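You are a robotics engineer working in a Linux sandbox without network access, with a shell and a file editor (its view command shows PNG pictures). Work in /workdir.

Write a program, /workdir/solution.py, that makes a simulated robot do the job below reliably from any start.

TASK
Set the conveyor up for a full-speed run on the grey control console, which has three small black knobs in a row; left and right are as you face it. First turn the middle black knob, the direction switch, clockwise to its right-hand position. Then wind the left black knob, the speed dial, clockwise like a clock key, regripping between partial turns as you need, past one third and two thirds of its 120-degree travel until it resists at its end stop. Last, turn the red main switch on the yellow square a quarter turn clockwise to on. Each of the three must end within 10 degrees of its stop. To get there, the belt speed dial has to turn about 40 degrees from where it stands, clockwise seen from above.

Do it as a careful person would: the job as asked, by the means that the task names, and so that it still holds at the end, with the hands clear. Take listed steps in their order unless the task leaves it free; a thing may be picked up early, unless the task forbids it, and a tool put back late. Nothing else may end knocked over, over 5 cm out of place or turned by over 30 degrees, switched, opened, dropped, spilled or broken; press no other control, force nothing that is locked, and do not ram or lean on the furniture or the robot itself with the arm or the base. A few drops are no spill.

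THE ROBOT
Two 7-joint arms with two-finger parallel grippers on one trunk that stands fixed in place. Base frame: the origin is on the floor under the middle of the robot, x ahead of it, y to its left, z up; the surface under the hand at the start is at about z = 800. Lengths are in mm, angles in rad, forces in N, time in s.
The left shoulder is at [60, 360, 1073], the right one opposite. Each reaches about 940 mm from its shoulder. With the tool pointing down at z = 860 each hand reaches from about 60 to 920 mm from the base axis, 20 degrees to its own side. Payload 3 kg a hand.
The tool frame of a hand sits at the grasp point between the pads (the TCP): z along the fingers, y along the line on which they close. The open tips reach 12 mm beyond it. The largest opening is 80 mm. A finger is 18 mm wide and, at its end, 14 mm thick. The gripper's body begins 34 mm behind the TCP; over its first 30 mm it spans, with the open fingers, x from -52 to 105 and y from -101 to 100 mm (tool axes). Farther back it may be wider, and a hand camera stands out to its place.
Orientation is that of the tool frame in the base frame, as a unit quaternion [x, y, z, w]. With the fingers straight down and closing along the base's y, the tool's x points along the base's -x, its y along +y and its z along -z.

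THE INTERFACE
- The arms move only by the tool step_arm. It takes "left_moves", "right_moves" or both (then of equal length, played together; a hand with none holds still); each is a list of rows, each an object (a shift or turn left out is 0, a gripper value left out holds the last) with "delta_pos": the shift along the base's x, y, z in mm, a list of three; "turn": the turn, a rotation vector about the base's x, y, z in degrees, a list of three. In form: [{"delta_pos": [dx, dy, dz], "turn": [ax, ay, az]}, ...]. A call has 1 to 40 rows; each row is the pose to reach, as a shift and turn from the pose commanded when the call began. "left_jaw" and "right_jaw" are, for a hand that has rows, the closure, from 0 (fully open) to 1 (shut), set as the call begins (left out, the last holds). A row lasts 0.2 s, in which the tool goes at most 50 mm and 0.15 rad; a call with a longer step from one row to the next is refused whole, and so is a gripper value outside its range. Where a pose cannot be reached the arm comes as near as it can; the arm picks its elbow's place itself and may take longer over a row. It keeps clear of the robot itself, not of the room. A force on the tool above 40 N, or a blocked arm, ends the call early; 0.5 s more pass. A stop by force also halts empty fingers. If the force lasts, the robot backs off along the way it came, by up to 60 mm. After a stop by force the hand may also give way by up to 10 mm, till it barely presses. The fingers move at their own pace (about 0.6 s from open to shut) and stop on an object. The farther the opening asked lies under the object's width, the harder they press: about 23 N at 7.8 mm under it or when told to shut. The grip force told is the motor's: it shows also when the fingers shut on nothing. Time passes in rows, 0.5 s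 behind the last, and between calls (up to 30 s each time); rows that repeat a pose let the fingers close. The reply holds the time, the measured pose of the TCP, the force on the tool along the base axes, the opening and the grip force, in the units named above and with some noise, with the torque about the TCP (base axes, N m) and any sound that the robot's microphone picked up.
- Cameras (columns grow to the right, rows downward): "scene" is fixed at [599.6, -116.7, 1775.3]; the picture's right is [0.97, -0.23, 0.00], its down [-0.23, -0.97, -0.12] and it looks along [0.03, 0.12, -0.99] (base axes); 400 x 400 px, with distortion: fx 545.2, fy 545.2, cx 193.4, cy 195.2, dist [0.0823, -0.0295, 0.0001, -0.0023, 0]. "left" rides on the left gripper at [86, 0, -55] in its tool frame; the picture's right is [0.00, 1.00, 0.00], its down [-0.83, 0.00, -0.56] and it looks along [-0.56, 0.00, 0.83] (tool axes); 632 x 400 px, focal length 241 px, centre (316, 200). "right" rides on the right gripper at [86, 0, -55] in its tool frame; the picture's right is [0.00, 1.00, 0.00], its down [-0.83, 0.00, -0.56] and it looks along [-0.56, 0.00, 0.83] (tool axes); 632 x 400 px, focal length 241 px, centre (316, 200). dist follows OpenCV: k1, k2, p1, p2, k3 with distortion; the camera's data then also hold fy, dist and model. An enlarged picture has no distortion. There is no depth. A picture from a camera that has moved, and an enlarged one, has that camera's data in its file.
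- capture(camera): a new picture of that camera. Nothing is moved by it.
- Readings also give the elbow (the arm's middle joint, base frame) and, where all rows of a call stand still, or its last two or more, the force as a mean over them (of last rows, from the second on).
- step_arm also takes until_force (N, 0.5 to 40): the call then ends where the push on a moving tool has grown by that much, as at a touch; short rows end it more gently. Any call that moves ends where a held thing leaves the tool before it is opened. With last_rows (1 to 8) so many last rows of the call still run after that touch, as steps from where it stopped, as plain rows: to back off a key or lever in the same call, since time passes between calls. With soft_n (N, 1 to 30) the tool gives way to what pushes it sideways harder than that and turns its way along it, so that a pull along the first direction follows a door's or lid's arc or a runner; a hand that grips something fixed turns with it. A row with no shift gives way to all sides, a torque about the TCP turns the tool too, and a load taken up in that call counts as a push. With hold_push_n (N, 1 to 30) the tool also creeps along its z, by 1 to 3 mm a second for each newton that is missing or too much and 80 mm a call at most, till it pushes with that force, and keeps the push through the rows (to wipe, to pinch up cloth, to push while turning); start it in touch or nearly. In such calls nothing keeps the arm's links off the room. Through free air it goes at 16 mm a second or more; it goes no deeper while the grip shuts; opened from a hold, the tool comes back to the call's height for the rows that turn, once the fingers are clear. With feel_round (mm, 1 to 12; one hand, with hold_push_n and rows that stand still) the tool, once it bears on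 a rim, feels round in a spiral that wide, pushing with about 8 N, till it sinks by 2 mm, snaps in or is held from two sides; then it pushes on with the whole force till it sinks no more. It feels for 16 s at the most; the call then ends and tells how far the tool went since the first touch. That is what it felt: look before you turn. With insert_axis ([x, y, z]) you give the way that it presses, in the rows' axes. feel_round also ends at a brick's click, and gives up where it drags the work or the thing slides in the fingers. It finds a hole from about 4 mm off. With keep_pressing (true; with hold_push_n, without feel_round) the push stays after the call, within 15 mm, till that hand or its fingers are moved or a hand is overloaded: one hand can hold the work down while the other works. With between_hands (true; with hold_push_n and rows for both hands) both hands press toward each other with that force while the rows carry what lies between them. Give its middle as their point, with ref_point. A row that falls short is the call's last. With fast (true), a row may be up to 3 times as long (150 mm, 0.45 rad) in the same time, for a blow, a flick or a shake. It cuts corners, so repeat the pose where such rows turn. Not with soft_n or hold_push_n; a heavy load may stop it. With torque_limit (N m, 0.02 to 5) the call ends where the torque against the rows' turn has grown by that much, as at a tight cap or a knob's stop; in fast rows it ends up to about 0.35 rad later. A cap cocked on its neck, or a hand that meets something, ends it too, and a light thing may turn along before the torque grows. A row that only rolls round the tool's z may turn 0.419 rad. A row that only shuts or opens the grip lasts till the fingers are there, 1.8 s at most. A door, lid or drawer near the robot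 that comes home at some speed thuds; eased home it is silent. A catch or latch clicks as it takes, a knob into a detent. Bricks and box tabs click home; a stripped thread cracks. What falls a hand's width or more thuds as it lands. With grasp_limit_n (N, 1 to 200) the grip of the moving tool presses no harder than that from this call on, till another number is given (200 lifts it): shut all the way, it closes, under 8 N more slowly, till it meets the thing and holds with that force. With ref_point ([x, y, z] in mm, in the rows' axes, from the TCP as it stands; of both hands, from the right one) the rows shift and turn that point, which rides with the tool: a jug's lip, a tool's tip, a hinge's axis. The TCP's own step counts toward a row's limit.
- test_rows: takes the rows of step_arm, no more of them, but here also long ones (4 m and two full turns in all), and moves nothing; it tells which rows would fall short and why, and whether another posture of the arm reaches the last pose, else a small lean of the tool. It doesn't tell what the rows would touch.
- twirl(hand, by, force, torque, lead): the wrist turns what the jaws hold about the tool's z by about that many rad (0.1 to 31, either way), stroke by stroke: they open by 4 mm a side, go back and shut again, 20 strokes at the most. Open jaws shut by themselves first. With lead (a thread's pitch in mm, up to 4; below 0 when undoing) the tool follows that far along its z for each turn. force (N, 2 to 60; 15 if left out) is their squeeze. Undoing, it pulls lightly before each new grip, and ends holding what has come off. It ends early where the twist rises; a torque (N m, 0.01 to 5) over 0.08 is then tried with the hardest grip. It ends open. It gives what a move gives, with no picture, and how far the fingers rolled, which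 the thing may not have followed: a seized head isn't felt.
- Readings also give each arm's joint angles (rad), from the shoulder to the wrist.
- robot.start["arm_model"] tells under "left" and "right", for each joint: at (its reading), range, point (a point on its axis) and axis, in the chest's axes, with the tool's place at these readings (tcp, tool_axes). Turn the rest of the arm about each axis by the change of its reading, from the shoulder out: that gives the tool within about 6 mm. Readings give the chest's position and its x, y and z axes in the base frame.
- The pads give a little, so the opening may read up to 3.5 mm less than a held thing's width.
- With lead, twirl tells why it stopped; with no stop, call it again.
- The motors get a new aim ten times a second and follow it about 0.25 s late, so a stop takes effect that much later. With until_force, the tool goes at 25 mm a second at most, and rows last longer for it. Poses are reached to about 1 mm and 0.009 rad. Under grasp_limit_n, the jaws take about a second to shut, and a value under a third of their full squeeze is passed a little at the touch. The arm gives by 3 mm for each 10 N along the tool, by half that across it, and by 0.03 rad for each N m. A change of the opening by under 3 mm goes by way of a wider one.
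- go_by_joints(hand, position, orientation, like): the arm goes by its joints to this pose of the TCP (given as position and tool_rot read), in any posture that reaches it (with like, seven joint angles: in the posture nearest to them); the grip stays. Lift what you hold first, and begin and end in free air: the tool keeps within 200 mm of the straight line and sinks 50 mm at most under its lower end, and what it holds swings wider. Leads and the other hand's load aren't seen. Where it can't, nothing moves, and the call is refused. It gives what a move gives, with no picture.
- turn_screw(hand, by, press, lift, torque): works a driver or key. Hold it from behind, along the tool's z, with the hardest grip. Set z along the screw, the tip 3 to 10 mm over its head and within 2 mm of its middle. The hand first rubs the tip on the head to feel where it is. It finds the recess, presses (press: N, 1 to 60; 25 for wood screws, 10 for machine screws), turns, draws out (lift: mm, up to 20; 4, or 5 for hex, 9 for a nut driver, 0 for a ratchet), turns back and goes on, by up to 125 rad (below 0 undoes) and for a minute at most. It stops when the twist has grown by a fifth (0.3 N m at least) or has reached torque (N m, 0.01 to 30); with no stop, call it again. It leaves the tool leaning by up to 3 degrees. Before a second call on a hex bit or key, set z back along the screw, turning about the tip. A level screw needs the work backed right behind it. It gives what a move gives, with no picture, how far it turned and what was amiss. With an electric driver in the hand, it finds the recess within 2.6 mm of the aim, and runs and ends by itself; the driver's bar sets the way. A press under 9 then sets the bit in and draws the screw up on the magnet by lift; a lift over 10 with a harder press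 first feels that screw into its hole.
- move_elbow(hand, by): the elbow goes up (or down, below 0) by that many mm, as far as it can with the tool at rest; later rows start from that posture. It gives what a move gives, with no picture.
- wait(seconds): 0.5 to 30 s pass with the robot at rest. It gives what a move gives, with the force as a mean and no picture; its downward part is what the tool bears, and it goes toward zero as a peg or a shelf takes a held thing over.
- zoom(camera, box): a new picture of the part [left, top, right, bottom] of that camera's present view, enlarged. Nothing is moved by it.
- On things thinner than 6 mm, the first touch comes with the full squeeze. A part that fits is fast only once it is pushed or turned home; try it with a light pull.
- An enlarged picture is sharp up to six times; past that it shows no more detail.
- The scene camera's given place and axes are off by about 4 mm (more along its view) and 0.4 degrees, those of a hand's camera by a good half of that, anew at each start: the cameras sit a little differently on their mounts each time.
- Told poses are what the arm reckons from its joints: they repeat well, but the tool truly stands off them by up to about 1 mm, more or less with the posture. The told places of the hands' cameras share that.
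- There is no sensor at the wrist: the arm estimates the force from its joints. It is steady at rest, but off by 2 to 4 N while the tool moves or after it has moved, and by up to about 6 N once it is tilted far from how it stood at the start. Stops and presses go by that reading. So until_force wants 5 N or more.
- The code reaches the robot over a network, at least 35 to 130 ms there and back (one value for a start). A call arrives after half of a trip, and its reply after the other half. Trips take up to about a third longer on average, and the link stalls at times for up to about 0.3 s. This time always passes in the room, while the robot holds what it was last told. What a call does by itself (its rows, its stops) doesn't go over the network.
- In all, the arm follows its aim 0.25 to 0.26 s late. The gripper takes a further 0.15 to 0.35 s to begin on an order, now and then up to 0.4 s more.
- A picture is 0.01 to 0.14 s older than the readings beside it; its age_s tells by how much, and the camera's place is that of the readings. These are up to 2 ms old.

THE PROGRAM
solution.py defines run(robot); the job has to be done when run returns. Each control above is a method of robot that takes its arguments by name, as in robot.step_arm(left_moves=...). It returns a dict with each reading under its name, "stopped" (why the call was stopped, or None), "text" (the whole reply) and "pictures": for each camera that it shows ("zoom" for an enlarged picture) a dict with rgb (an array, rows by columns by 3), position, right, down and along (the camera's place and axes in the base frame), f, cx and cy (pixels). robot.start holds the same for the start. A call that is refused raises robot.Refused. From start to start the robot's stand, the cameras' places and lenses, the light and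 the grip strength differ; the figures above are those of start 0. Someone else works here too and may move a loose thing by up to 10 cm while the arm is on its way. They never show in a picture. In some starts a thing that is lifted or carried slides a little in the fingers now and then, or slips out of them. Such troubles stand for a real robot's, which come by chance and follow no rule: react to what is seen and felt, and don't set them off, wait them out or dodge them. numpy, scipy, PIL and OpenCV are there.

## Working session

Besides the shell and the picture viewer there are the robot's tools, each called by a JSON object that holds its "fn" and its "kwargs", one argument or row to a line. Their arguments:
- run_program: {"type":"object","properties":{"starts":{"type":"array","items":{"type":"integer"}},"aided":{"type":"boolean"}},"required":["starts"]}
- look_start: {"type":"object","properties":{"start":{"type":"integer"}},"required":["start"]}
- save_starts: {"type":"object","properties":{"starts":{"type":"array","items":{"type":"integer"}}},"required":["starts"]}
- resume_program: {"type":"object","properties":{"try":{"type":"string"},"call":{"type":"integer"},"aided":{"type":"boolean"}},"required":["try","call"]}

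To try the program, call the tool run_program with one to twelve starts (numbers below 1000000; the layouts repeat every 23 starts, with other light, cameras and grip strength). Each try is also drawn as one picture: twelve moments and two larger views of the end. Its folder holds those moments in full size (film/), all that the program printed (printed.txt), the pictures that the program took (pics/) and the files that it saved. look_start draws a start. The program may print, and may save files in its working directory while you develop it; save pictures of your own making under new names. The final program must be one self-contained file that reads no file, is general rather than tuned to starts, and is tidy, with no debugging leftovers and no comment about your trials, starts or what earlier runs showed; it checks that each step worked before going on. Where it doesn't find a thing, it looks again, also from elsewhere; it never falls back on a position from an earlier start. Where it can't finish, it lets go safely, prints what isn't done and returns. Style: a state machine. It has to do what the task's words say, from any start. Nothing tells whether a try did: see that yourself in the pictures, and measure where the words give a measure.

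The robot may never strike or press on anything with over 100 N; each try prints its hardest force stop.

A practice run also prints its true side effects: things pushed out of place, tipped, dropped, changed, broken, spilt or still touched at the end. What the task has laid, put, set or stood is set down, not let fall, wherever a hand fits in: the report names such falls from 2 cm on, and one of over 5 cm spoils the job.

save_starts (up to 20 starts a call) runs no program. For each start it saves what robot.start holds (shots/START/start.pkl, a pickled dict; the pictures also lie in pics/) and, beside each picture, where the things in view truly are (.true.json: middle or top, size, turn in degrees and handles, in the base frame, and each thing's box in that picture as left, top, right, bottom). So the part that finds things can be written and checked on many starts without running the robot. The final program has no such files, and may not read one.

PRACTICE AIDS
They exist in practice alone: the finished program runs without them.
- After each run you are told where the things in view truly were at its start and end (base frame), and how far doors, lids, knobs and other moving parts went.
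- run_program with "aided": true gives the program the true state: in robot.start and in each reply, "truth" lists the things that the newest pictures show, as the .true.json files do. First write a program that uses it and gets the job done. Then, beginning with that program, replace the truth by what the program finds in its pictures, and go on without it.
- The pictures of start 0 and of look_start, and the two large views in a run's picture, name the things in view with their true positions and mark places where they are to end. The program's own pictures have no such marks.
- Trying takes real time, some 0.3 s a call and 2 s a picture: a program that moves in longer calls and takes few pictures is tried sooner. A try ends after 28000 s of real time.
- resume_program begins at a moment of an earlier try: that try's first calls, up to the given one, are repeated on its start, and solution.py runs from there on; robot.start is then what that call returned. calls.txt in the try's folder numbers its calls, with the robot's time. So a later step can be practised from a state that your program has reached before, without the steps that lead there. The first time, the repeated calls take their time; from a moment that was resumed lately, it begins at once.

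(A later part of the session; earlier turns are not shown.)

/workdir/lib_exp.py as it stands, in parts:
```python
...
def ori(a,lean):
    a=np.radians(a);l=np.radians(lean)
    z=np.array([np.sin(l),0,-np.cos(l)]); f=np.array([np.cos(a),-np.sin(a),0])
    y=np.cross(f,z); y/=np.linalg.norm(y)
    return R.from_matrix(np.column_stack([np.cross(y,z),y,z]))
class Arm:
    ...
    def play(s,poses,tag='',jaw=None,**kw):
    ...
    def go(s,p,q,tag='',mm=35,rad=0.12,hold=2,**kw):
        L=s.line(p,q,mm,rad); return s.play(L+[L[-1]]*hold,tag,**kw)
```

```bash
cd /workdir; cut -c1-170 runs/004_start1/printed.txt | grep -vE "^(up|low|yaw)"
```

```text
park [399.9, 420.5, 1150.3] err [-0.1  0.5  0.3] [0. 0. 0.] F [-0.63, 0.98, -0.14] M [-0.08, -0.14, -0.03] w 80.1 0.0 None [-30.0, -60.0, 0.0] [] None
above [685.3, -124.8, 999.7] err [ 0.3  0.2 -0.3] [ 0.   0.1 -0.1] F [-0.04, 0.5, 0.3] M [-0.08, -0.07, 0.09] w 0.0 34.6 None [-30.0, -60.0, 0.0] [] None
fin top [685.4, -125.0, 906.6] err [0.4 0.  8.6] [ 0.   0.1 -0.1] F [-1.9, -0.1, 2.2] M [0.06, -0.1, 0.13] w 0.0 34.6 stopped in row 17 (right hand): the force on the too
time_s: 11.0
left_position: [400.0, 420.2, 1150.3]
left_tool_rot: [0.001, 1.0, 0.0, 0.0]
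left_wrist_force: [-1.1, 1.2, -1.7]
left_moment: [-0.17, -0.24, 0.12]
left_grip_width: 80.1
left_grip_force: 0.0
left_joint angles: [0.127, -0.705, -0.239, 2.496, -0.159, 1.34, -0.021]
left_elbow: [-80.1, 398.0, 1365.9]
right_position: [685.4, -125.0, 906.6]
right_tool_rot: [0.001, 1.0, 0.0, -0.001]
right_wrist_force: [-1.9, -0.1, 2.2]
right_moment: [0.06, -0.1, 0.13]
right_grip_width: 0.0
right_grip_force: 34.6
right_joint angles: [0.213, 0.553, 0.166, 1.73, -0.113, 0.871, 0.431]
right_elbow: [286.9, -296.9, 1299.1]
right joints allow a turn about the tool's z of: [2.094, -4.538]
chest position: [-0.0, -0.1, 1073.0]
chest axes: [[1.0, 0.0, 0.0], [0.0, 1.0, 0.0], [0.0, 0.0, 1.0]]
stopped in row 17 (right hand): the force on the tool changed by as much as was asked; the commanded pose now lies on the row's line, as far along as the tool got
side [674.9, -87.5, 919.7] err [-0.1  0.5 -0.3] [ 0.   0.1 -0.1] F [0.91, -1.07, 0.04] M [0.03, 0.18, 0.19] w 0.0 35.1 None [-30.0, -60.0, 0.0] [] None
deck [675.1, -88.2, 882.5] err [ 0.1 -0.2  7.5] [ 0.   0.1 -0.1] F [-0.4, 0.1, 1.9] M [0.02, 0.05, 0.21] w 0.0 34.8 stopped in row 15 (right hand): the force on the tool 
panel -90 [684.9, -124.7, 910.6] err [-0.1  0.3 14.6] [ 0.4 -0.4  0.2] F [-0.8, -0.1, 0.6] M [0.07, 0.01, 0.15] w 28.1 0.0 stopped in row 22 (right hand): the force on th
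panel -45 [684.8, -125.1, 911.2] err [-0.2 -0.1 15.2] [-0.2  0.2  0. ] F [0.4, 1.4, 0.4] M [-0.05, 0.09, 0.11] w 28.1 0.0 stopped in row 22 (right hand): the force on the
panel -30 [685.5, -124.6, 908.2] err [ 0.5  0.4 12.2] [-0.  -0.4 -0.2] F [-0.4, -0.7, 0.1] M [0.12, -0.03, 0.16] w 28.1 0.0 stopped in row 25 (right hand): the force on t
panel 30 [684.3, -125.6, 906.5] err [-0.7 -0.6 10.5] [ 0.7 -0.1  0.1] F [0.2, 0.9, 2.1] M [-0.04, 0.11, 0.12] w 28.1 0.0 stopped in row 27 (right hand): the force on the 
above [685.4, -124.6, 1000.7] err [0.4 0.4 0.7] [0.  0.  0.1] F [-0.8, 0.36, -0.84] M [0.0, -0.12, 0.13] w 0.0 34.8 None [-30.0, -60.0, 0.0] [] None
over panel [745.0, -124.7, 999.9] err [ 0.   0.3 -0.1] [0.  0.  0.1] F [-2.84, 1.27, 0.64] M [-0.02, -0.34, 0.18] w 0.0 35.0 None [-30.0, -60.0, 0.0] [] None
over panel [757.6, -124.6, 974.7] err [ 0.6  0.4 -0.3] [0.  0.  0.1] F [-0.23, 1.15, 0.14] M [-0.05, 0.05, 0.12] w 0.0 34.6 None [-30.0, -60.0, 0.0] [] None
panel top [757.0, -124.7, 957.7] err [0.  0.3 7.7] [0.  0.  0.1] F [-0.1, -0.1, 0.3] M [0.06, -0.04, 0.21] w 0.0 34.9 stopped in row 22 (right hand): the force on the too
above [684.7, -125.1, 999.4] err [-0.3 -0.1 -0.6] [0.  0.  0.1] F [-0.03, 0.44, 0.39] M [0.09, -0.03, 0.14] w 0.0 35.2 None [-30.0, -60.0, 0.0] [] None
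```

View /workdir/runs/004_start1/film.png

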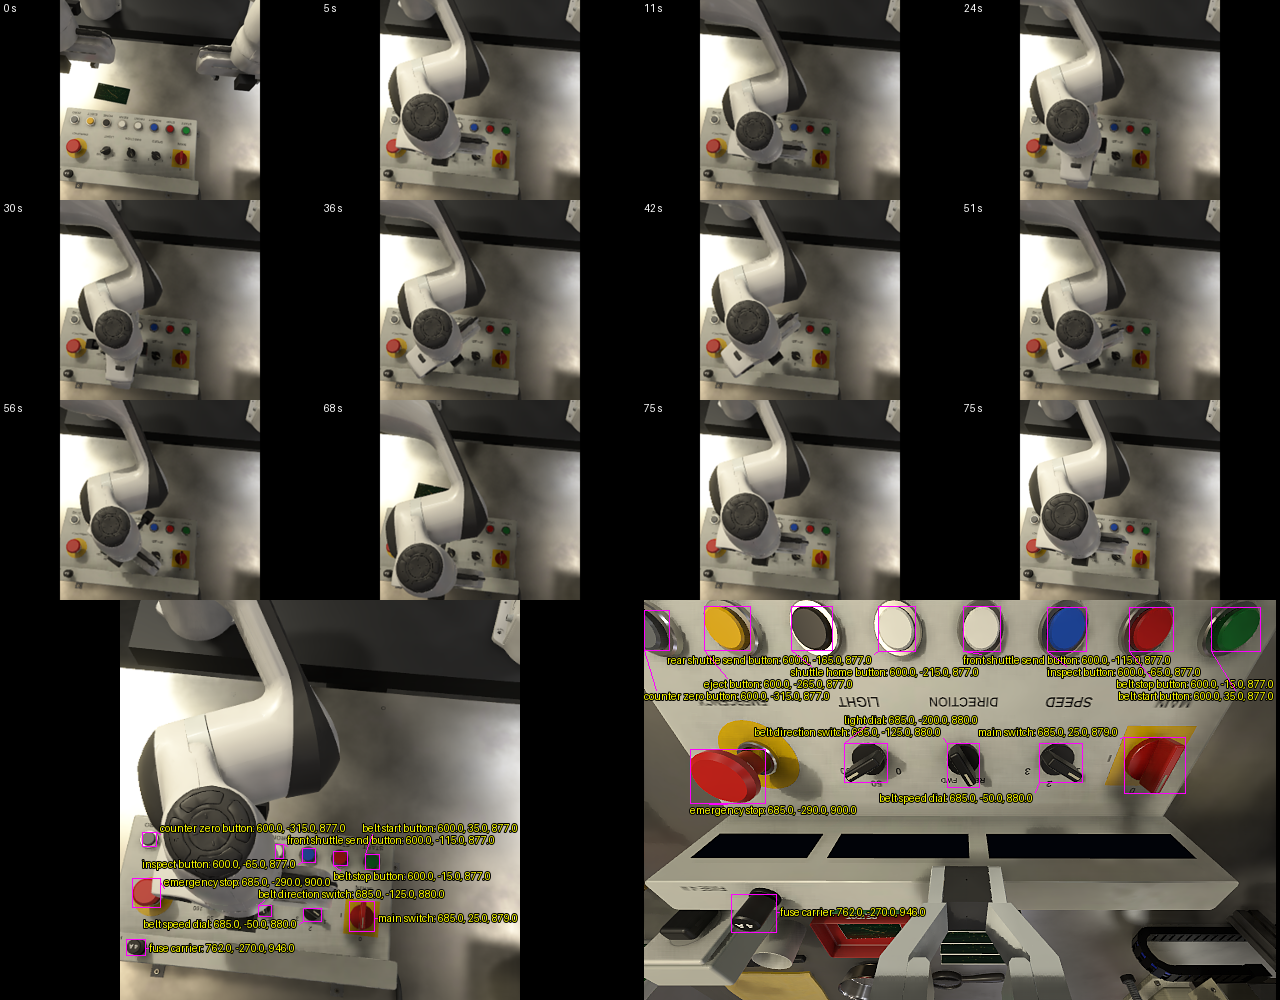

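```bash
cd /workdir; cat lib_exp.py > solution.py; cat >> solution.py <<'E'
def run(robot):
    T={t['name']:t for t in robot.start['truth']}
    k={n:np.array(T[m]['pivot']) for n,m in [('d','belt direction switch'),('s','belt speed dial'),('m','main switch')]}
    Rr=Arm(robot,'right');L=Arm(robot,'left')
    D=ori(0,0); lean=20
    def pose(kk,a,back=0):
        q=ori(a,lean); return kk+[0,0,15]-q.apply([0,0,12+back]),q
    def turn(A,kk,a0,a1):
        A.go(*pose(kk,a0,70),'above',jaw=0.72)
        A.go(*pose(kk,a0,20),'near')
        A.go(*pose(kk,a0),'down',mm=4,until_force=8,hold=0)
        A.go(*pose(kk,a0),'grip',jaw=1.0,grasp_limit_n=15,hold=6)
        a=a0
        while a<a1+15:
            st=10 if a<a1 else 5
            A.play([pose(kk,a+st/2),pose(kk,a+st)]+[pose(kk,a+st)]*2,'turn %d'%(a+st)); a+=st
        A.go(*pose(kk,a1),'back')
        A.go(*pose(kk,a1),'open',jaw=0.72,hold=4)
        A.go(*pose(kk,a1,70),'above')
    L.go([400,420,1150],D,'park')
    turn(Rr,k['d'],-30,30)
    turn(Rr,k['s'],-60,60)
    Rr.go([400,-420,1150],D,'park')
    turn(L,k['m'],0,90)
E
```

```text
(no output)
```

{"fn": "run_program", "kwargs": {
  "starts": [0],
  "aided": true
}}

```text
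start 0: the program ran to its end; ended at 108 s after 59 calls; force stops 0; side effects: none; picture: runs/005_start0/film.png
truly, at the start (base frame, mm): belt direction switch middle [735.0, -125.0, 880.0], turned to -30.0 degrees (shut -30.0, open 30.0); belt speed dial middle [735.0, -50.0, 880.0], turned to -60.0 degrees (shut -60.0, open 60.0); main switch middle [735.0, 25.0, 879.0], turned to 0.0 degrees (shut 0.0, open 90.0); belt start button middle [650.0, 35.0, 877.0], slid to -0.0 (shut 0.0, open 3.0); eject button middle [650.0, -265.0, 877.0], slid to -0.0 (shut 0.0, open 3.0); front fixture plate middle [790.0, 450.0, 1000.0], slid to 0.0 (shut 0.0, open 932.0); shuttle home button middle [650.0, -215.0, 877.0], slid to -0.0 (shut 0.0, open 3.0); counter zero button middle [650.0, -315.0, 877.0], slid to -0.0 (shut 0.0, open 3.0); rear shuttle send button middle [650.0, -165.0, 877.0], slid to -0.0 (shut 0.0, open 3.0); belt stop button middle [650.0, -15.0, 877.0], slid to -0.0 (shut 0.0, open 3.0); scratched circuit board middle [525.0, -230.0, 801.0], turned -96.0 degrees; front shuttle send button middle [650.0, -115.0, 877.0], slid to -0.0 (shut 0.0, open 3.0); emergency stop middle [735.0, -290.0, 900.0], slid to 0.0 (shut 0.0, open 8.0); inspect button middle [650.0, -65.0, 877.0], slid to -0.0 (shut 0.0, open 3.0); light dial middle [735.0, -200.0, 880.0], turned to 60.0 degrees (shut -60.0, open 60.0); fuse carrier middle [812.0, -270.0, 946.0], turned -90.0 degrees
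truly, at the end (base frame, mm): belt direction switch middle [735.0, -125.0, 880.0], turned to 30.0 degrees (shut -30.0, open 30.0); belt speed dial middle [735.0, -50.0, 880.0], turned to 60.0 degrees (shut -60.0, open 60.0); main switch middle [735.0, 25.0, 879.0], turned to 89.6 degrees (shut 0.0, open 90.0); belt start button middle [650.0, 35.0, 877.0], slid to -0.0 (shut 0.0, open 3.0); belt stop button middle [650.0, -15.0, 877.0], slid to -0.0 (shut 0.0, open 3.0); inspect button middle [650.0, -65.0, 877.0], slid to -0.0 (shut 0.0, open 3.0); front shuttle send button middle [650.0, -115.0, 877.0], slid to -0.0 (shut 0.0, open 3.0); rear shuttle send button middle [650.0, -165.0, 877.0], slid to -0.0 (shut 0.0, open 3.0); light dial middle [735.0, -200.0, 880.0], turned to 60.0 degrees (shut -60.0, open 60.0); lens cap middle [900.0, 20.0, 804.0], turned -90.0 degrees; shuttle home button middle [650.0, -215.0, 877.0], slid to -0.0 (shut 0.0, open 3.0); eject button middle [650.0, -265.0, 877.0], slid to -0.0 (shut 0.0, open 3.0); fuse carrier middle [812.0, -270.0, 946.0], turned -90.0 degrees; emergency stop middle [735.0, -290.0, 900.0], slid to 0.0 (shut 0.0, open 8.0); circuit board middle [977.0, -100.0, 837.0], turned -90.0 degrees; scratched circuit board middle [525.0, -230.0, 801.0], turned -96.0 degrees
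truly, parts that move: belt direction switch turns from -30 (shut) to 30 (open) degrees: -30 at the start, -30 to 30 on the way, 30 at the end; belt speed dial turns from -60 (shut) to 60 (open) degrees: -60 at the start, -60 to 60 on the way, 60 at the end; main switch turns from 0 (shut) to 90 (open) degrees: 0 at the start, 0 to 90 on the way, 89.6 at the end; belt start button slides from 0 (shut) to 3 (open) mm: -0 at the start, -0 to -0 on the way, -0 at the end; eject button slides from 0 (shut) to 3 (open) mm: -0 at the start, -0 to -0 on the way, -0 at the end; front fixture plate slides from 0 (shut) to 932 (open) mm: 0 at the start, 0 to 0 on the way, 0 at the end; shuttle home button slides from 0 (shut) to 3 (open) mm: -0 at the start, -0 to -0 on the way, -0 at the end; counter zero button slides from 0 (shut) to 3 (open) mm: -0 at the start, -0 to -0 on the way, -0 at the end
, 2.5, 2.3] M [-0.37, 0.1, 0.06] w 22.1 0.1 None [30.0, 60.0, 0.0] [] None
grip [731.0, 24.6, 896.4] err [ 0.1 -0.4  0.1] [0.  0.1 0. ] F [-0.99, 2.99, 2.08] M [-0.46, 0.2, 0.05] w 8.0 13.9 None [30.0, 60.0, 0.0] [] None
turn 10 [731.1, 24.8, 896.5] err [ 0.2 -0.2  0.2] [-0.3  0.3 -0. ] F [-1.21, 3.64, 1.27] M [-0.57, -0.01, 0.08] w 8.6 15.5 None [30.0, 60.0, 10.0] [] None
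turn 20 [731.2, 25.1, 896.6] err [0.3 0.1 0.3] [-0.4  0.2 -0.1] F [-0.58, 3.55, 1.15] M [-0.57, -0.05, 0.05] w 9.4 14.9 None [30.0, 60.0, 20.1] [] None
turn 30 [731.4, 25.1, 896.7] err [0.5 0.1 0.4] [-0.3  0.3  0.2] F [-0.04, 2.49, -0.85] M [-0.48, 0.14, -0.05] w 10.1 15.0 None [30.0, 60.0, 29.9] [] None
turn 40 [731.7, 25.4, 896.8] err [0.8 0.4 0.5] [-0.2  0.4 -0.1] F [2.87, 0.86, 0.56] M [-0.48, -0.01, 0.07] w 10.5 13.8 None [30.0, 60.0, 40.2] [] None
turn 50 [731.8, 25.6, 896.6] err [0.9 0.6 0.3] [-0.2  0.1  0. ] F [3.36, 1.11, -0.72] M [-0.51, 0.02, -0.05] w 11.1 15.2 None [30.0, 60.0, 50.0] [] None
turn 60 [731.9, 25.7, 896.4] err [1.  0.7 0.1] [-0.2  0.1  0.1] F [2.22, 1.71, 0.27] M [-0.32, -0.17, 0.1] w 11.3 13.7 None [30.0, 60.0, 60.0] [] None
turn 70 [732.2, 25.9, 896.3] err [1.3 0.9 0. ] [ 0.1  0.1 -0. ] F [3.36, 1.25, -1.05] M [-0.22, 0.17, 0.07] w 11.5 14.5 None [30.0, 60.0, 70.1] [] None
turn 80 [732.3, 26.0, 896.0] err [ 1.4  1.  -0.3] [-0.1  0.3  0.3] F [2.55, 3.82, 0.53] M [-0.44, 0.12, 0.04] w 11.8 14.2 None [30.0, 60.0, 79.7] [] None
turn 90 [732.6, 26.0, 895.8] err [ 1.7  1.  -0.5] [-0.3  0.2  0. ] F [3.69, 2.31, 1.29] M [-0.25, 0.07, 0.06] w 11.8 14.3 None [30.0, 60.0, 90.0] [] None
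turn 95 [732.5, 26.0, 896.2] err [ 1.6  1.  -0.1] [0.  0.2 0.4] F [6.24, 1.41, 0.17] M [-0.42, 0.24, 0.39] w 12.8 14.5 None [30.0, 60.0, 90.0] [] None
turn 100 [732.5, 26.0, 896.4] err [1.6 1.  0.1] [-0.2  0.3  0.9] F [2.27, 3.53, 0.3] M [-0.56, 0.05, 0.33] w 14.3 15.6 None [30.0, 60.0, 90.0] [] None
turn 105 [732.5, 26.1, 896.6] err [1.6 1.1 0.3] [0.  0.4 0.6] F [4.1, 2.17, 1.77] M [-0.37, 0.16, 0.43] w 16.0 14.7 None [30.0, 60.0, 90.0] [] None
back [732.5, 25.5, 897.0] err [1.6 0.5 0.7] [ 0.   0.1 -0.1] F [3.42, 2.38, 0.22] M [-0.43, 0.01, 0.11] w 11.3 13.2 None [30.0, 60.0, 90.0] [] None
open [731.0, 24.6, 896.2] err [ 0.1 -0.4 -0.1] [ 0.   0.1 -0.1] F [0.03, 3.0, 0.09] M [-0.37, -0.09, 0.1] w 22.5 0.0 None [30.0, 60.0, 89.6] [] None
above [706.7, 25.0, 962.3] err [-0.3  0.   0.2] [ 0.   0.1 -0.1] F [-0.06, 2.33, -1.76] M [-0.31, -0.14, -0.04] w 22.3 0.0 None [30.0, 60.0, 89.6] [] None
```

```bash
cd /workdir; cut -c1-260 runs/005_start0/printed.txt
```

```text
park [399.7, 420.3, 1149.6] err [-0.3  0.3 -0.4] [ 0.  -0.1  0. ] F [0.27, 0.3, -0.09] M [0.07, 0.08, 0.07] w 80.0 0.1 None [-30.0, -60.0, 0.0] [] None
above [706.8, -124.9, 962.0] err [-0.2  0.1 -0.1] [-0.  -0.1 -0.1] F [-1.54, -0.27, 0.58] M [-0.03, -0.17, -0.09] w 22.3 0.0 None [-30.0, -60.0, 0.0] [] None
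near [724.4, -124.7, 915.2] err [0.3 0.3 0.1] [ 0.1 -0.1 -0.1] F [-2.76, 1.03, 1.41] M [-0.08, -0.14, 0.06] w 22.3 0.0 None [-30.0, -60.0, 0.0] [] None
down [730.9, -125.0, 896.3] err [0. 0. 0.] [ 0.1 -0.1 -0.2] F [-2.1, 0.8, 1.8] M [-0.03, 0.0, 0.01] w 22.3 0.0 None [-30.0, -60.0, 0.0] [] None
grip [731.2, -125.5, 896.4] err [ 0.3 -0.5  0.1] [ 0.2  0.3 -0.2] F [-1.8, 1.17, 1.49] M [0.07, -0.09, -0.01] w 10.1 13.0 None [-29.8, -60.0, 0.0] [] None
turn -20 [731.0, -125.3, 896.7] err [ 0.1 -0.3  0.4] [ 0.1 -0.  -0.2] F [-3.26, -0.59, 2.2] M [0.15, -0.26, 0.08] w 9.4 13.7 None [-19.8, -60.0, 0.0] [] None
turn -10 [731.0, -125.1, 896.8] err [ 0.1 -0.1  0.5] [ 0.1  0.1 -0.1] F [-2.05, -1.15, 1.77] M [0.42, -0.18, -0.01] w 8.6 14.9 None [-9.8, -60.0, 0.0] [] None
turn 0 [731.0, -124.9, 896.7] err [0.1 0.1 0.4] [ 0.1 -0.  -0.1] F [-0.72, 0.19, 1.99] M [-0.07, -0.1, -0.2] w 8.0 17.9 None [0.1, -60.0, 0.0] [] None
turn 10 [731.0, -124.6, 896.6] err [0.1 0.4 0.3] [-0.5  0.2 -0.1] F [-1.69, 1.76, 2.36] M [-0.28, -0.03, -0.14] w 8.6 15.3 None [10.2, -60.0, 0.0] [] None
turn 20 [731.0, -124.6, 896.6] err [0.1 0.4 0.3] [-0.3  0.1 -0.1] F [-1.18, 0.86, 1.48] M [-0.55, -0.03, -0.18] w 9.4 14.8 None [20.3, -60.0, 0.0] [] None
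turn 30 [731.1, -124.5, 896.6] err [0.2 0.5 0.3] [-0.1  0.1  0.1] F [0.24, 1.33, 3.68] M [-0.08, 0.1, 0.07] w 10.1 14.0 None [30.0, -60.0, 0.0] [] None
turn 35 [731.0, -124.5, 896.7] err [0.1 0.5 0.4] [-0.3  0.2  0.7] F [-0.14, 1.56, 1.25] M [0.08, -0.07, 0.24] w 11.5 14.9 None [30.0, -60.0, 0.0] [] None
turn 40 [730.8, -124.4, 896.7] err [-0.1  0.6  0.4] [-0.2 -0.1  0.4] F [-0.73, 1.22, 1.87] M [-0.06, 0.1, 0.31] w 13.2 14.6 None [30.0, -60.0, 0.0] [] None
turn 45 [730.5, -124.3, 896.6] err [-0.4  0.7  0.3] [-0.4 -0.1  0.8] F [-0.72, 3.19, 0.24] M [-0.3, -0.18, 0.45] w 14.9 15.0 None [30.0, -60.0, 0.0] [] None
back [731.3, -124.7, 897.0] err [0.4 0.3 0.7] [0.1 0.1 0.1] F [0.04, 3.98, 0.79] M [-0.2, -0.08, 0.07] w 10.1 12.1 None [30.0, -60.0, 0.0] [] None
open [731.3, -124.7, 897.0] err [0.4 0.3 0.7] [-0.1  0.3  0.1] F [-0.79, 0.39, -0.68] M [-0.1, -0.11, 0.03] w 22.1 0.1 None [30.0, -60.0, 0.0] [] None
above [706.7, -125.1, 962.2] err [-0.3 -0.1  0.1] [-0.1  0.3  0.1] F [-3.29, 0.26, -0.56] M [-0.13, -0.31, 0.02] w 22.1 0.0 None [30.0, -60.0, 0.0] [] None
above [707.4, -50.2, 961.7] err [ 0.4 -0.2 -0.4] [ 0.   0.2 -0.2] F [-1.45, -0.2, -1.15] M [-0.02, -0.25, -0.11] w 22.1 0.1 None [30.0, -60.0, 0.0] [] None
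near [723.9, -49.6, 915.1] err [-0.2  0.4  0. ] [ 0.   0.2 -0.2] F [-1.64, 0.2, 0.76] M [0.03, -0.14, 0.04] w 22.1 0.1 None [30.0, -60.0, 0.0] [] None
down [730.8, -50.0, 896.2] err [-0.1  0.  -0.1] [ 0.   0.2 -0.2] F [-2.2, -1.3, 1.0] M [0.14, -0.02, 0.07] w 22.1 0.1 None [30.0, -60.0, 0.0] [] None
grip [731.6, -50.7, 896.7] err [ 0.7 -0.7  0.4] [ 0.2  0.1 -0.2] F [1.0, -0.77, 1.32] M [0.14, 0.0, 0.22] w 11.3 13.2 None [30.0, -59.7, 0.0] [] None
turn -50 [731.4, -50.6, 897.2] err [ 0.5 -0.6  0.9] [ 0.4  0.1 -0.2] F [0.59, -0.75, 2.12] M [0.12, 0.0, 0.05] w 10.9 13.0 None [30.0, -49.8, 0.0] [] None
turn -40 [731.2, -50.4, 897.4] err [ 0.3 -0.4  1.1] [ 0.3  0.3 -0.1] F [-0.45, -0.32, 2.63] M [0.13, 0.06, -0.06] w 10.5 13.7 None [30.0, -39.9, 0.0] [] None
turn -30 [731.0, -50.3, 897.6] err [ 0.1 -0.3  1.3] [ 0.3 -0.  -0.1] F [-1.08, -0.54, 4.74] M [-0.07, 0.11, -0.1] w 9.9 12.5 None [30.0, -29.8, 0.0] [] None
turn -20 [730.9, -50.1, 897.6] err [ 0.  -0.1  1.3] [ 0.2  0.1 -0.2] F [-1.31, 0.28, 4.4] M [-0.01, -0.09, -0.1] w 9.2 13.0 None [30.0, -19.8, 0.0] [] None
turn -10 [730.9, -50.0, 897.7] err [0.  0.  1.4] [0.2 0.  0. ] F [-2.67, -0.24, 6.7] M [0.0, -0.09, -0.08] w 8.6 12.5 None [30.0, -10.1, 0.0] [] None
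turn 0 [730.8, -49.8, 898.3] err [-0.1  0.2  2. ] [ 0.   0.2 -0.1] F [-3.35, 0.18, 6.3] M [-0.09, -0.3, -0.19] w 8.0 13.2 None [30.0, 0.1, 0.0] [] None
turn 10 [730.8, -49.6, 898.1] err [-0.1  0.4  1.8] [-0.3  0.1 -0.3] F [-0.24, -0.61, 5.76] M [-0.09, 0.14, -0.05] w 8.4 15.0 None [30.0, 10.4, 0.0] [] None
turn 20 [730.8, -49.4, 897.8] err [-0.1  0.6  1.5] [-0.3  0.   0.3] F [-1.28, -0.19, 4.3] M [-0.28, -0.03, -0.18] w 9.2 14.2 None [30.0, 20.0, 0.0] [] None
turn 30 [731.0, -49.4, 897.8] err [0.1 0.6 1.5] [-0.1  0.1 -0. ] F [1.1, 1.66, 2.8] M [0.0, -0.25, -0.12] w 9.9 14.5 None [30.0, 30.3, 0.0] [] None
turn 40 [731.1, -49.2, 897.7] err [0.2 0.8 1.4] [-0.1 -0.  -0. ] F [1.06, 2.39, 3.68] M [-0.34, -0.05, -0.03] w 10.5 13.8 None [30.0, 40.2, 0.0] [] None
turn 50 [731.4, -49.2, 897.5] err [0.5 0.8 1.2] [-0.   0.2  0. ] F [0.66, 2.64, 2.19] M [0.11, 0.01, -0.04] w 10.9 14.6 None [30.0, 50.1, 0.0] [] None
turn 60 [731.6, -48.9, 897.1] err [0.7 1.1 0.8] [-0.2  0.1  0.2] F [3.45, 3.94, 2.45] M [-0.09, 0.2, -0.16] w 11.1 15.2 None [30.0, 59.9, 0.0] [] None
turn 65 [731.4, -48.7, 897.1] err [0.5 1.3 0.8] [-0.2  0.3  0.6] F [1.49, 0.81, 2.96] M [0.07, 0.3, 0.1] w 12.6 13.9 None [30.0, 60.0, 0.0] [] None
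turn 70 [731.3, -48.7, 897.2] err [0.4 1.3 0.9] [-0.2  0.1  0.5] F [0.49, 1.92, 4.3] M [-0.2, 0.06, 0.3] w 14.3 14.1 None [30.0, 60.0, 0.0] [] None
turn 75 [731.3, -48.6, 897.3] err [0.4 1.4 1. ] [-0.4  0.3  0.9] F [0.53, 2.6, 3.87] M [-0.14, -0.02, 0.35] w 15.8 15.3 None [30.0, 60.0, 0.0] [] None
back [731.8, -49.4, 897.6] err [0.9 0.6 1.3] [-0.2  0.  -0.1] F [2.96, 3.64, 2.02] M [-0.08, 0.05, -0.12] w 11.1 13.1 None [30.0, 60.0, 0.0] [] None
open [731.8, -49.4, 897.6] err [0.9 0.6 1.3] [-0.4  0.2  0. ] F [-1.97, 0.96, 0.34] M [-0.1, -0.18, -0.3] w 22.1 0.1 None [30.0, 60.0, 0.0] [] None
above [707.0, -50.1, 961.7] err [ 0.  -0.1 -0.4] [ 0.1  0.1 -0. ] F [-1.72, -0.44, 0.19] M [0.16, -0.01, -0.08] w 22.1 0.0 None [30.0, 60.0, 0.0] [] None
park [399.8, -420.3, 1149.8] err [-0.2 -0.3 -0.2] [-0.1  0.2  0.1] F [-1.1, 1.23, 1.58] M [-0.1, 0.04, -0.24] w 22.1 0.0 None [30.0, 60.0, 0.0] [] None
above [706.8, 25.0, 962.1] err [-0.2  0.   0. ] [ 0.   0.2 -0.1] F [-0.49, 2.57, -0.51] M [-0.45, -0.01, 0.07] w 22.1 0.0 None [30.0, 60.0, 0.0] [] None
near [724.4, 25.1, 915.4] err [0.3 0.1 0.3] [0.  0.1 0. ] F [0.03, 1.54, 1.24] M [-0.3, -0.1, 0.11] w 22.1 0.0 None [30.0, 60.0, 0.0] [] None
down [730.9, 25.1, 896.4] err [0.  0.1 0.1] [ 0.   0.1 -0.1] F [-0.2, 2.5, 2.3] M [-0.37, 0.1, 0.06] w 22.1 0.1 None [30.0, 60.0, 0.0] [] None
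grip [731.0, 24.6, 896.4] err [ 0.1 -0.4  0.1] [0.  0.1 0. ] F [-0.99, 2.99, 2.08] M [-0.46, 0.2, 0.05] w 8.0 13.9 None [30.0, 60.0, 0.0] [] None
turn 10 [731.1, 24.8, 896.5] err [ 0.2 -0.2  0.2] [-0.3  0.3 -0. ] F [-1.21, 3.64, 1.27] M [-0.57, -0.01, 0.08] w 8.6 15.5 None [30.0, 60.0, 10.0] [] None
turn 20 [731.2, 25.1, 896.6] err [0.3 0.1 0.3] [-0.4  0.2 -0.1] F [-0.58, 3.55, 1.15] M [-0.57, -0.05, 0.05] w 9.4 14.9 None [30.0, 60.0, 20.1] [] None
turn 30 [731.4, 25.1, 896.7] err [0.5 0.1 0.4] [-0.3  0.3  0.2] F [-0.04, 2.49, -0.85] M [-0.48, 0.14, -0.05] w 10.1 15.0 None [30.0, 60.0, 29.9] [] None
turn 40 [731.7, 25.4, 896.8] err [0.8 0.4 0.5] [-0.2  0.4 -0.1] F [2.87, 0.86, 0.56] M [-0.48, -0.01, 0.07] w 10.5 13.8 None [30.0, 60.0, 40.2] [] None
turn 50 [731.8, 25.6, 896.6] err [0.9 0.6 0.3] [-0.2  0.1  0. ] F [3.36, 1.11, -0.72] M [-0.51, 0.02, -0.05] w 11.1 15.2 None [30.0, 60.0, 50.0] [] None
turn 60 [731.9, 25.7, 896.4] err [1.  0.7 0.1] [-0.2  0.1  0.1] F [2.22, 1.71, 0.27] M [-0.32, -0.17, 0.1] w 11.3 13.7 None [30.0, 60.0, 60.0] [] None
turn 70 [732.2, 25.9, 896.3] err [1.3 0.9 0. ] [ 0.1  0.1 -0. ] F [3.36, 1.25, -1.05] M [-0.22, 0.17, 0.07] w 11.5 14.5 None [30.0, 60.0, 70.1] [] None
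turn 80 [732.3, 26.0, 896.0] err [ 1.4  1.  -0.3] [-0.1  0.3  0.3] F [2.55, 3.82, 0.53] M [-0.44, 0.12, 0.04] w 11.8 14.2 None [30.0, 60.0, 79.7] [] None
turn 90 [732.6, 26.0, 895.8] err [ 1.7  1.  -0.5] [-0.3  0.2  0. ] F [3.69, 2.31, 1.29] M [-0.25, 0.07, 0.06] w 11.8 14.3 None [30.0, 60.0, 90.0] [] None
turn 95 [732.5, 26.0, 896.2] err [ 1.6  1.  -0.1] [0.  0.2 0.4] F [6.24, 1.41, 0.17] M [-0.42, 0.24, 0.39] w 12.8 14.5 None [30.0, 60.0, 90.0] [] None
turn 100 [732.5, 26.0, 896.4] err [1.6 1.  0.1] [-0.2  0.3  0.9] F [2.27, 3.53, 0.3] M [-0.56, 0.05, 0.33] w 14.3 15.6 None [30.0, 60.0, 90.0] [] None
turn 105 [732.5, 26.1, 896.6] err [1.6 1.1 0.3] [0.  0.4 0.6] F [4.1, 2.17, 1.77] M [-0.37, 0.16, 0.43] w 16.0 14.7 None [30.0, 60.0, 90.0] [] None
back [732.5, 25.5, 897.0] err [1.6 0.5 0.7] [ 0.   0.1 -0.1] F [3.42, 2.38, 0.22] M [-0.43, 0.01, 0.11] w 11.3 13.2 None [30.0, 60.0, 90.0] [] None
open [731.0, 24.6, 896.2] err [ 0.1 -0.4 -0.1] [ 0.   0.1 -0.1] F [0.03, 3.0, 0.09] M [-0.37, -0.09, 0.1] w 22.5 0.0 None [30.0, 60.0, 89.6] [] None
above [706.7, 25.0, 962.3] err [-0.3  0.   0.2] [ 0.   0.1 -0.1] F [-0.06, 2.33, -1.76] M [-0.31, -0.14, -0.04] w 22.3 0.0 None [30.0, 60.0, 89.6] [] None
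```

```bash
cd /workdir; cat lib_exp.py > solution.py; cat >> solution.py <<'E'
def run(robot):
    T={t['name']:t for t in robot.start['truth']}
    names=['main switch','belt speed dial','belt direction switch','light dial']
    base=np.array(T['belt speed dial']['pivot'])
    k={'m':base+[0,75,0],'s':base,'d':base-[0,75,0]}
    Rr=Arm(robot,'right');L=Arm(robot,'left')
    D=ori(0,0); lean=20; out=[]
    def pose(kk,a,back=0):
        q=ori(a,lean); return kk+[0,0,19.5]-q.apply([0,0,7.3+back]),q
    def look(A,kk,dy,zoom=True):
        A.go(kk+[-25,dy,115],D,'view')
        r=robot.capture(camera=A.side); p=r['pictures'][A.side]
        tr={t['name']:(t['pivot'],t['now']) for t in r['truth'] if t['name'] in names}
        out.append((p,tr,None))
        if zoom:
            d=kk+[0,0,12]-p['position']; u=p['cx']+p['f']*(d@p['right'])/(d@p['along']); v=p['cy']+p['f']*(d@p['down'])/(d@p['along'])
            r=robot.zoom(camera=A.side,box=[int(u-79),int(v-50),int(u+79),int(v+50)]); out.append((r['pictures']['zoom'],tr,kk))
    def turn(A,kk,a0,a1):
        A.go(*pose(kk,a0,70),'above',jaw=0.70)
        A.go(*pose(kk,a0),'down',mm=15)
        A.go(*pose(kk,a0),'grip',jaw=1.0,grasp_limit_n=15,hold=6)
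        A.play([pose(kk,a) for a in np.arange(a0+5,a1+11,5)],'turn')
        A.go(*pose(kk,a1+10),'open',jaw=0.70,hold=4)
        A.go(*pose(kk,a1+10,70),'above')
    L.go([400,380,1150],D,'park')
    look(Rr,k['d'],37)
    turn(Rr,k['d'],-30,30)
    look(Rr,k['s'],-37)
    turn(Rr,k['s'],-60,60)
    look(Rr,k['s'],-37)
    Rr.go([400,-380,1150],D,'park')
    look(L,k['m'],-60)
    turn(L,k['m'],0,90)
    look(L,k['m'],-60)
    pickle.dump(out,open('data.pkl','wb'))
E
```

```text
(no output)
```

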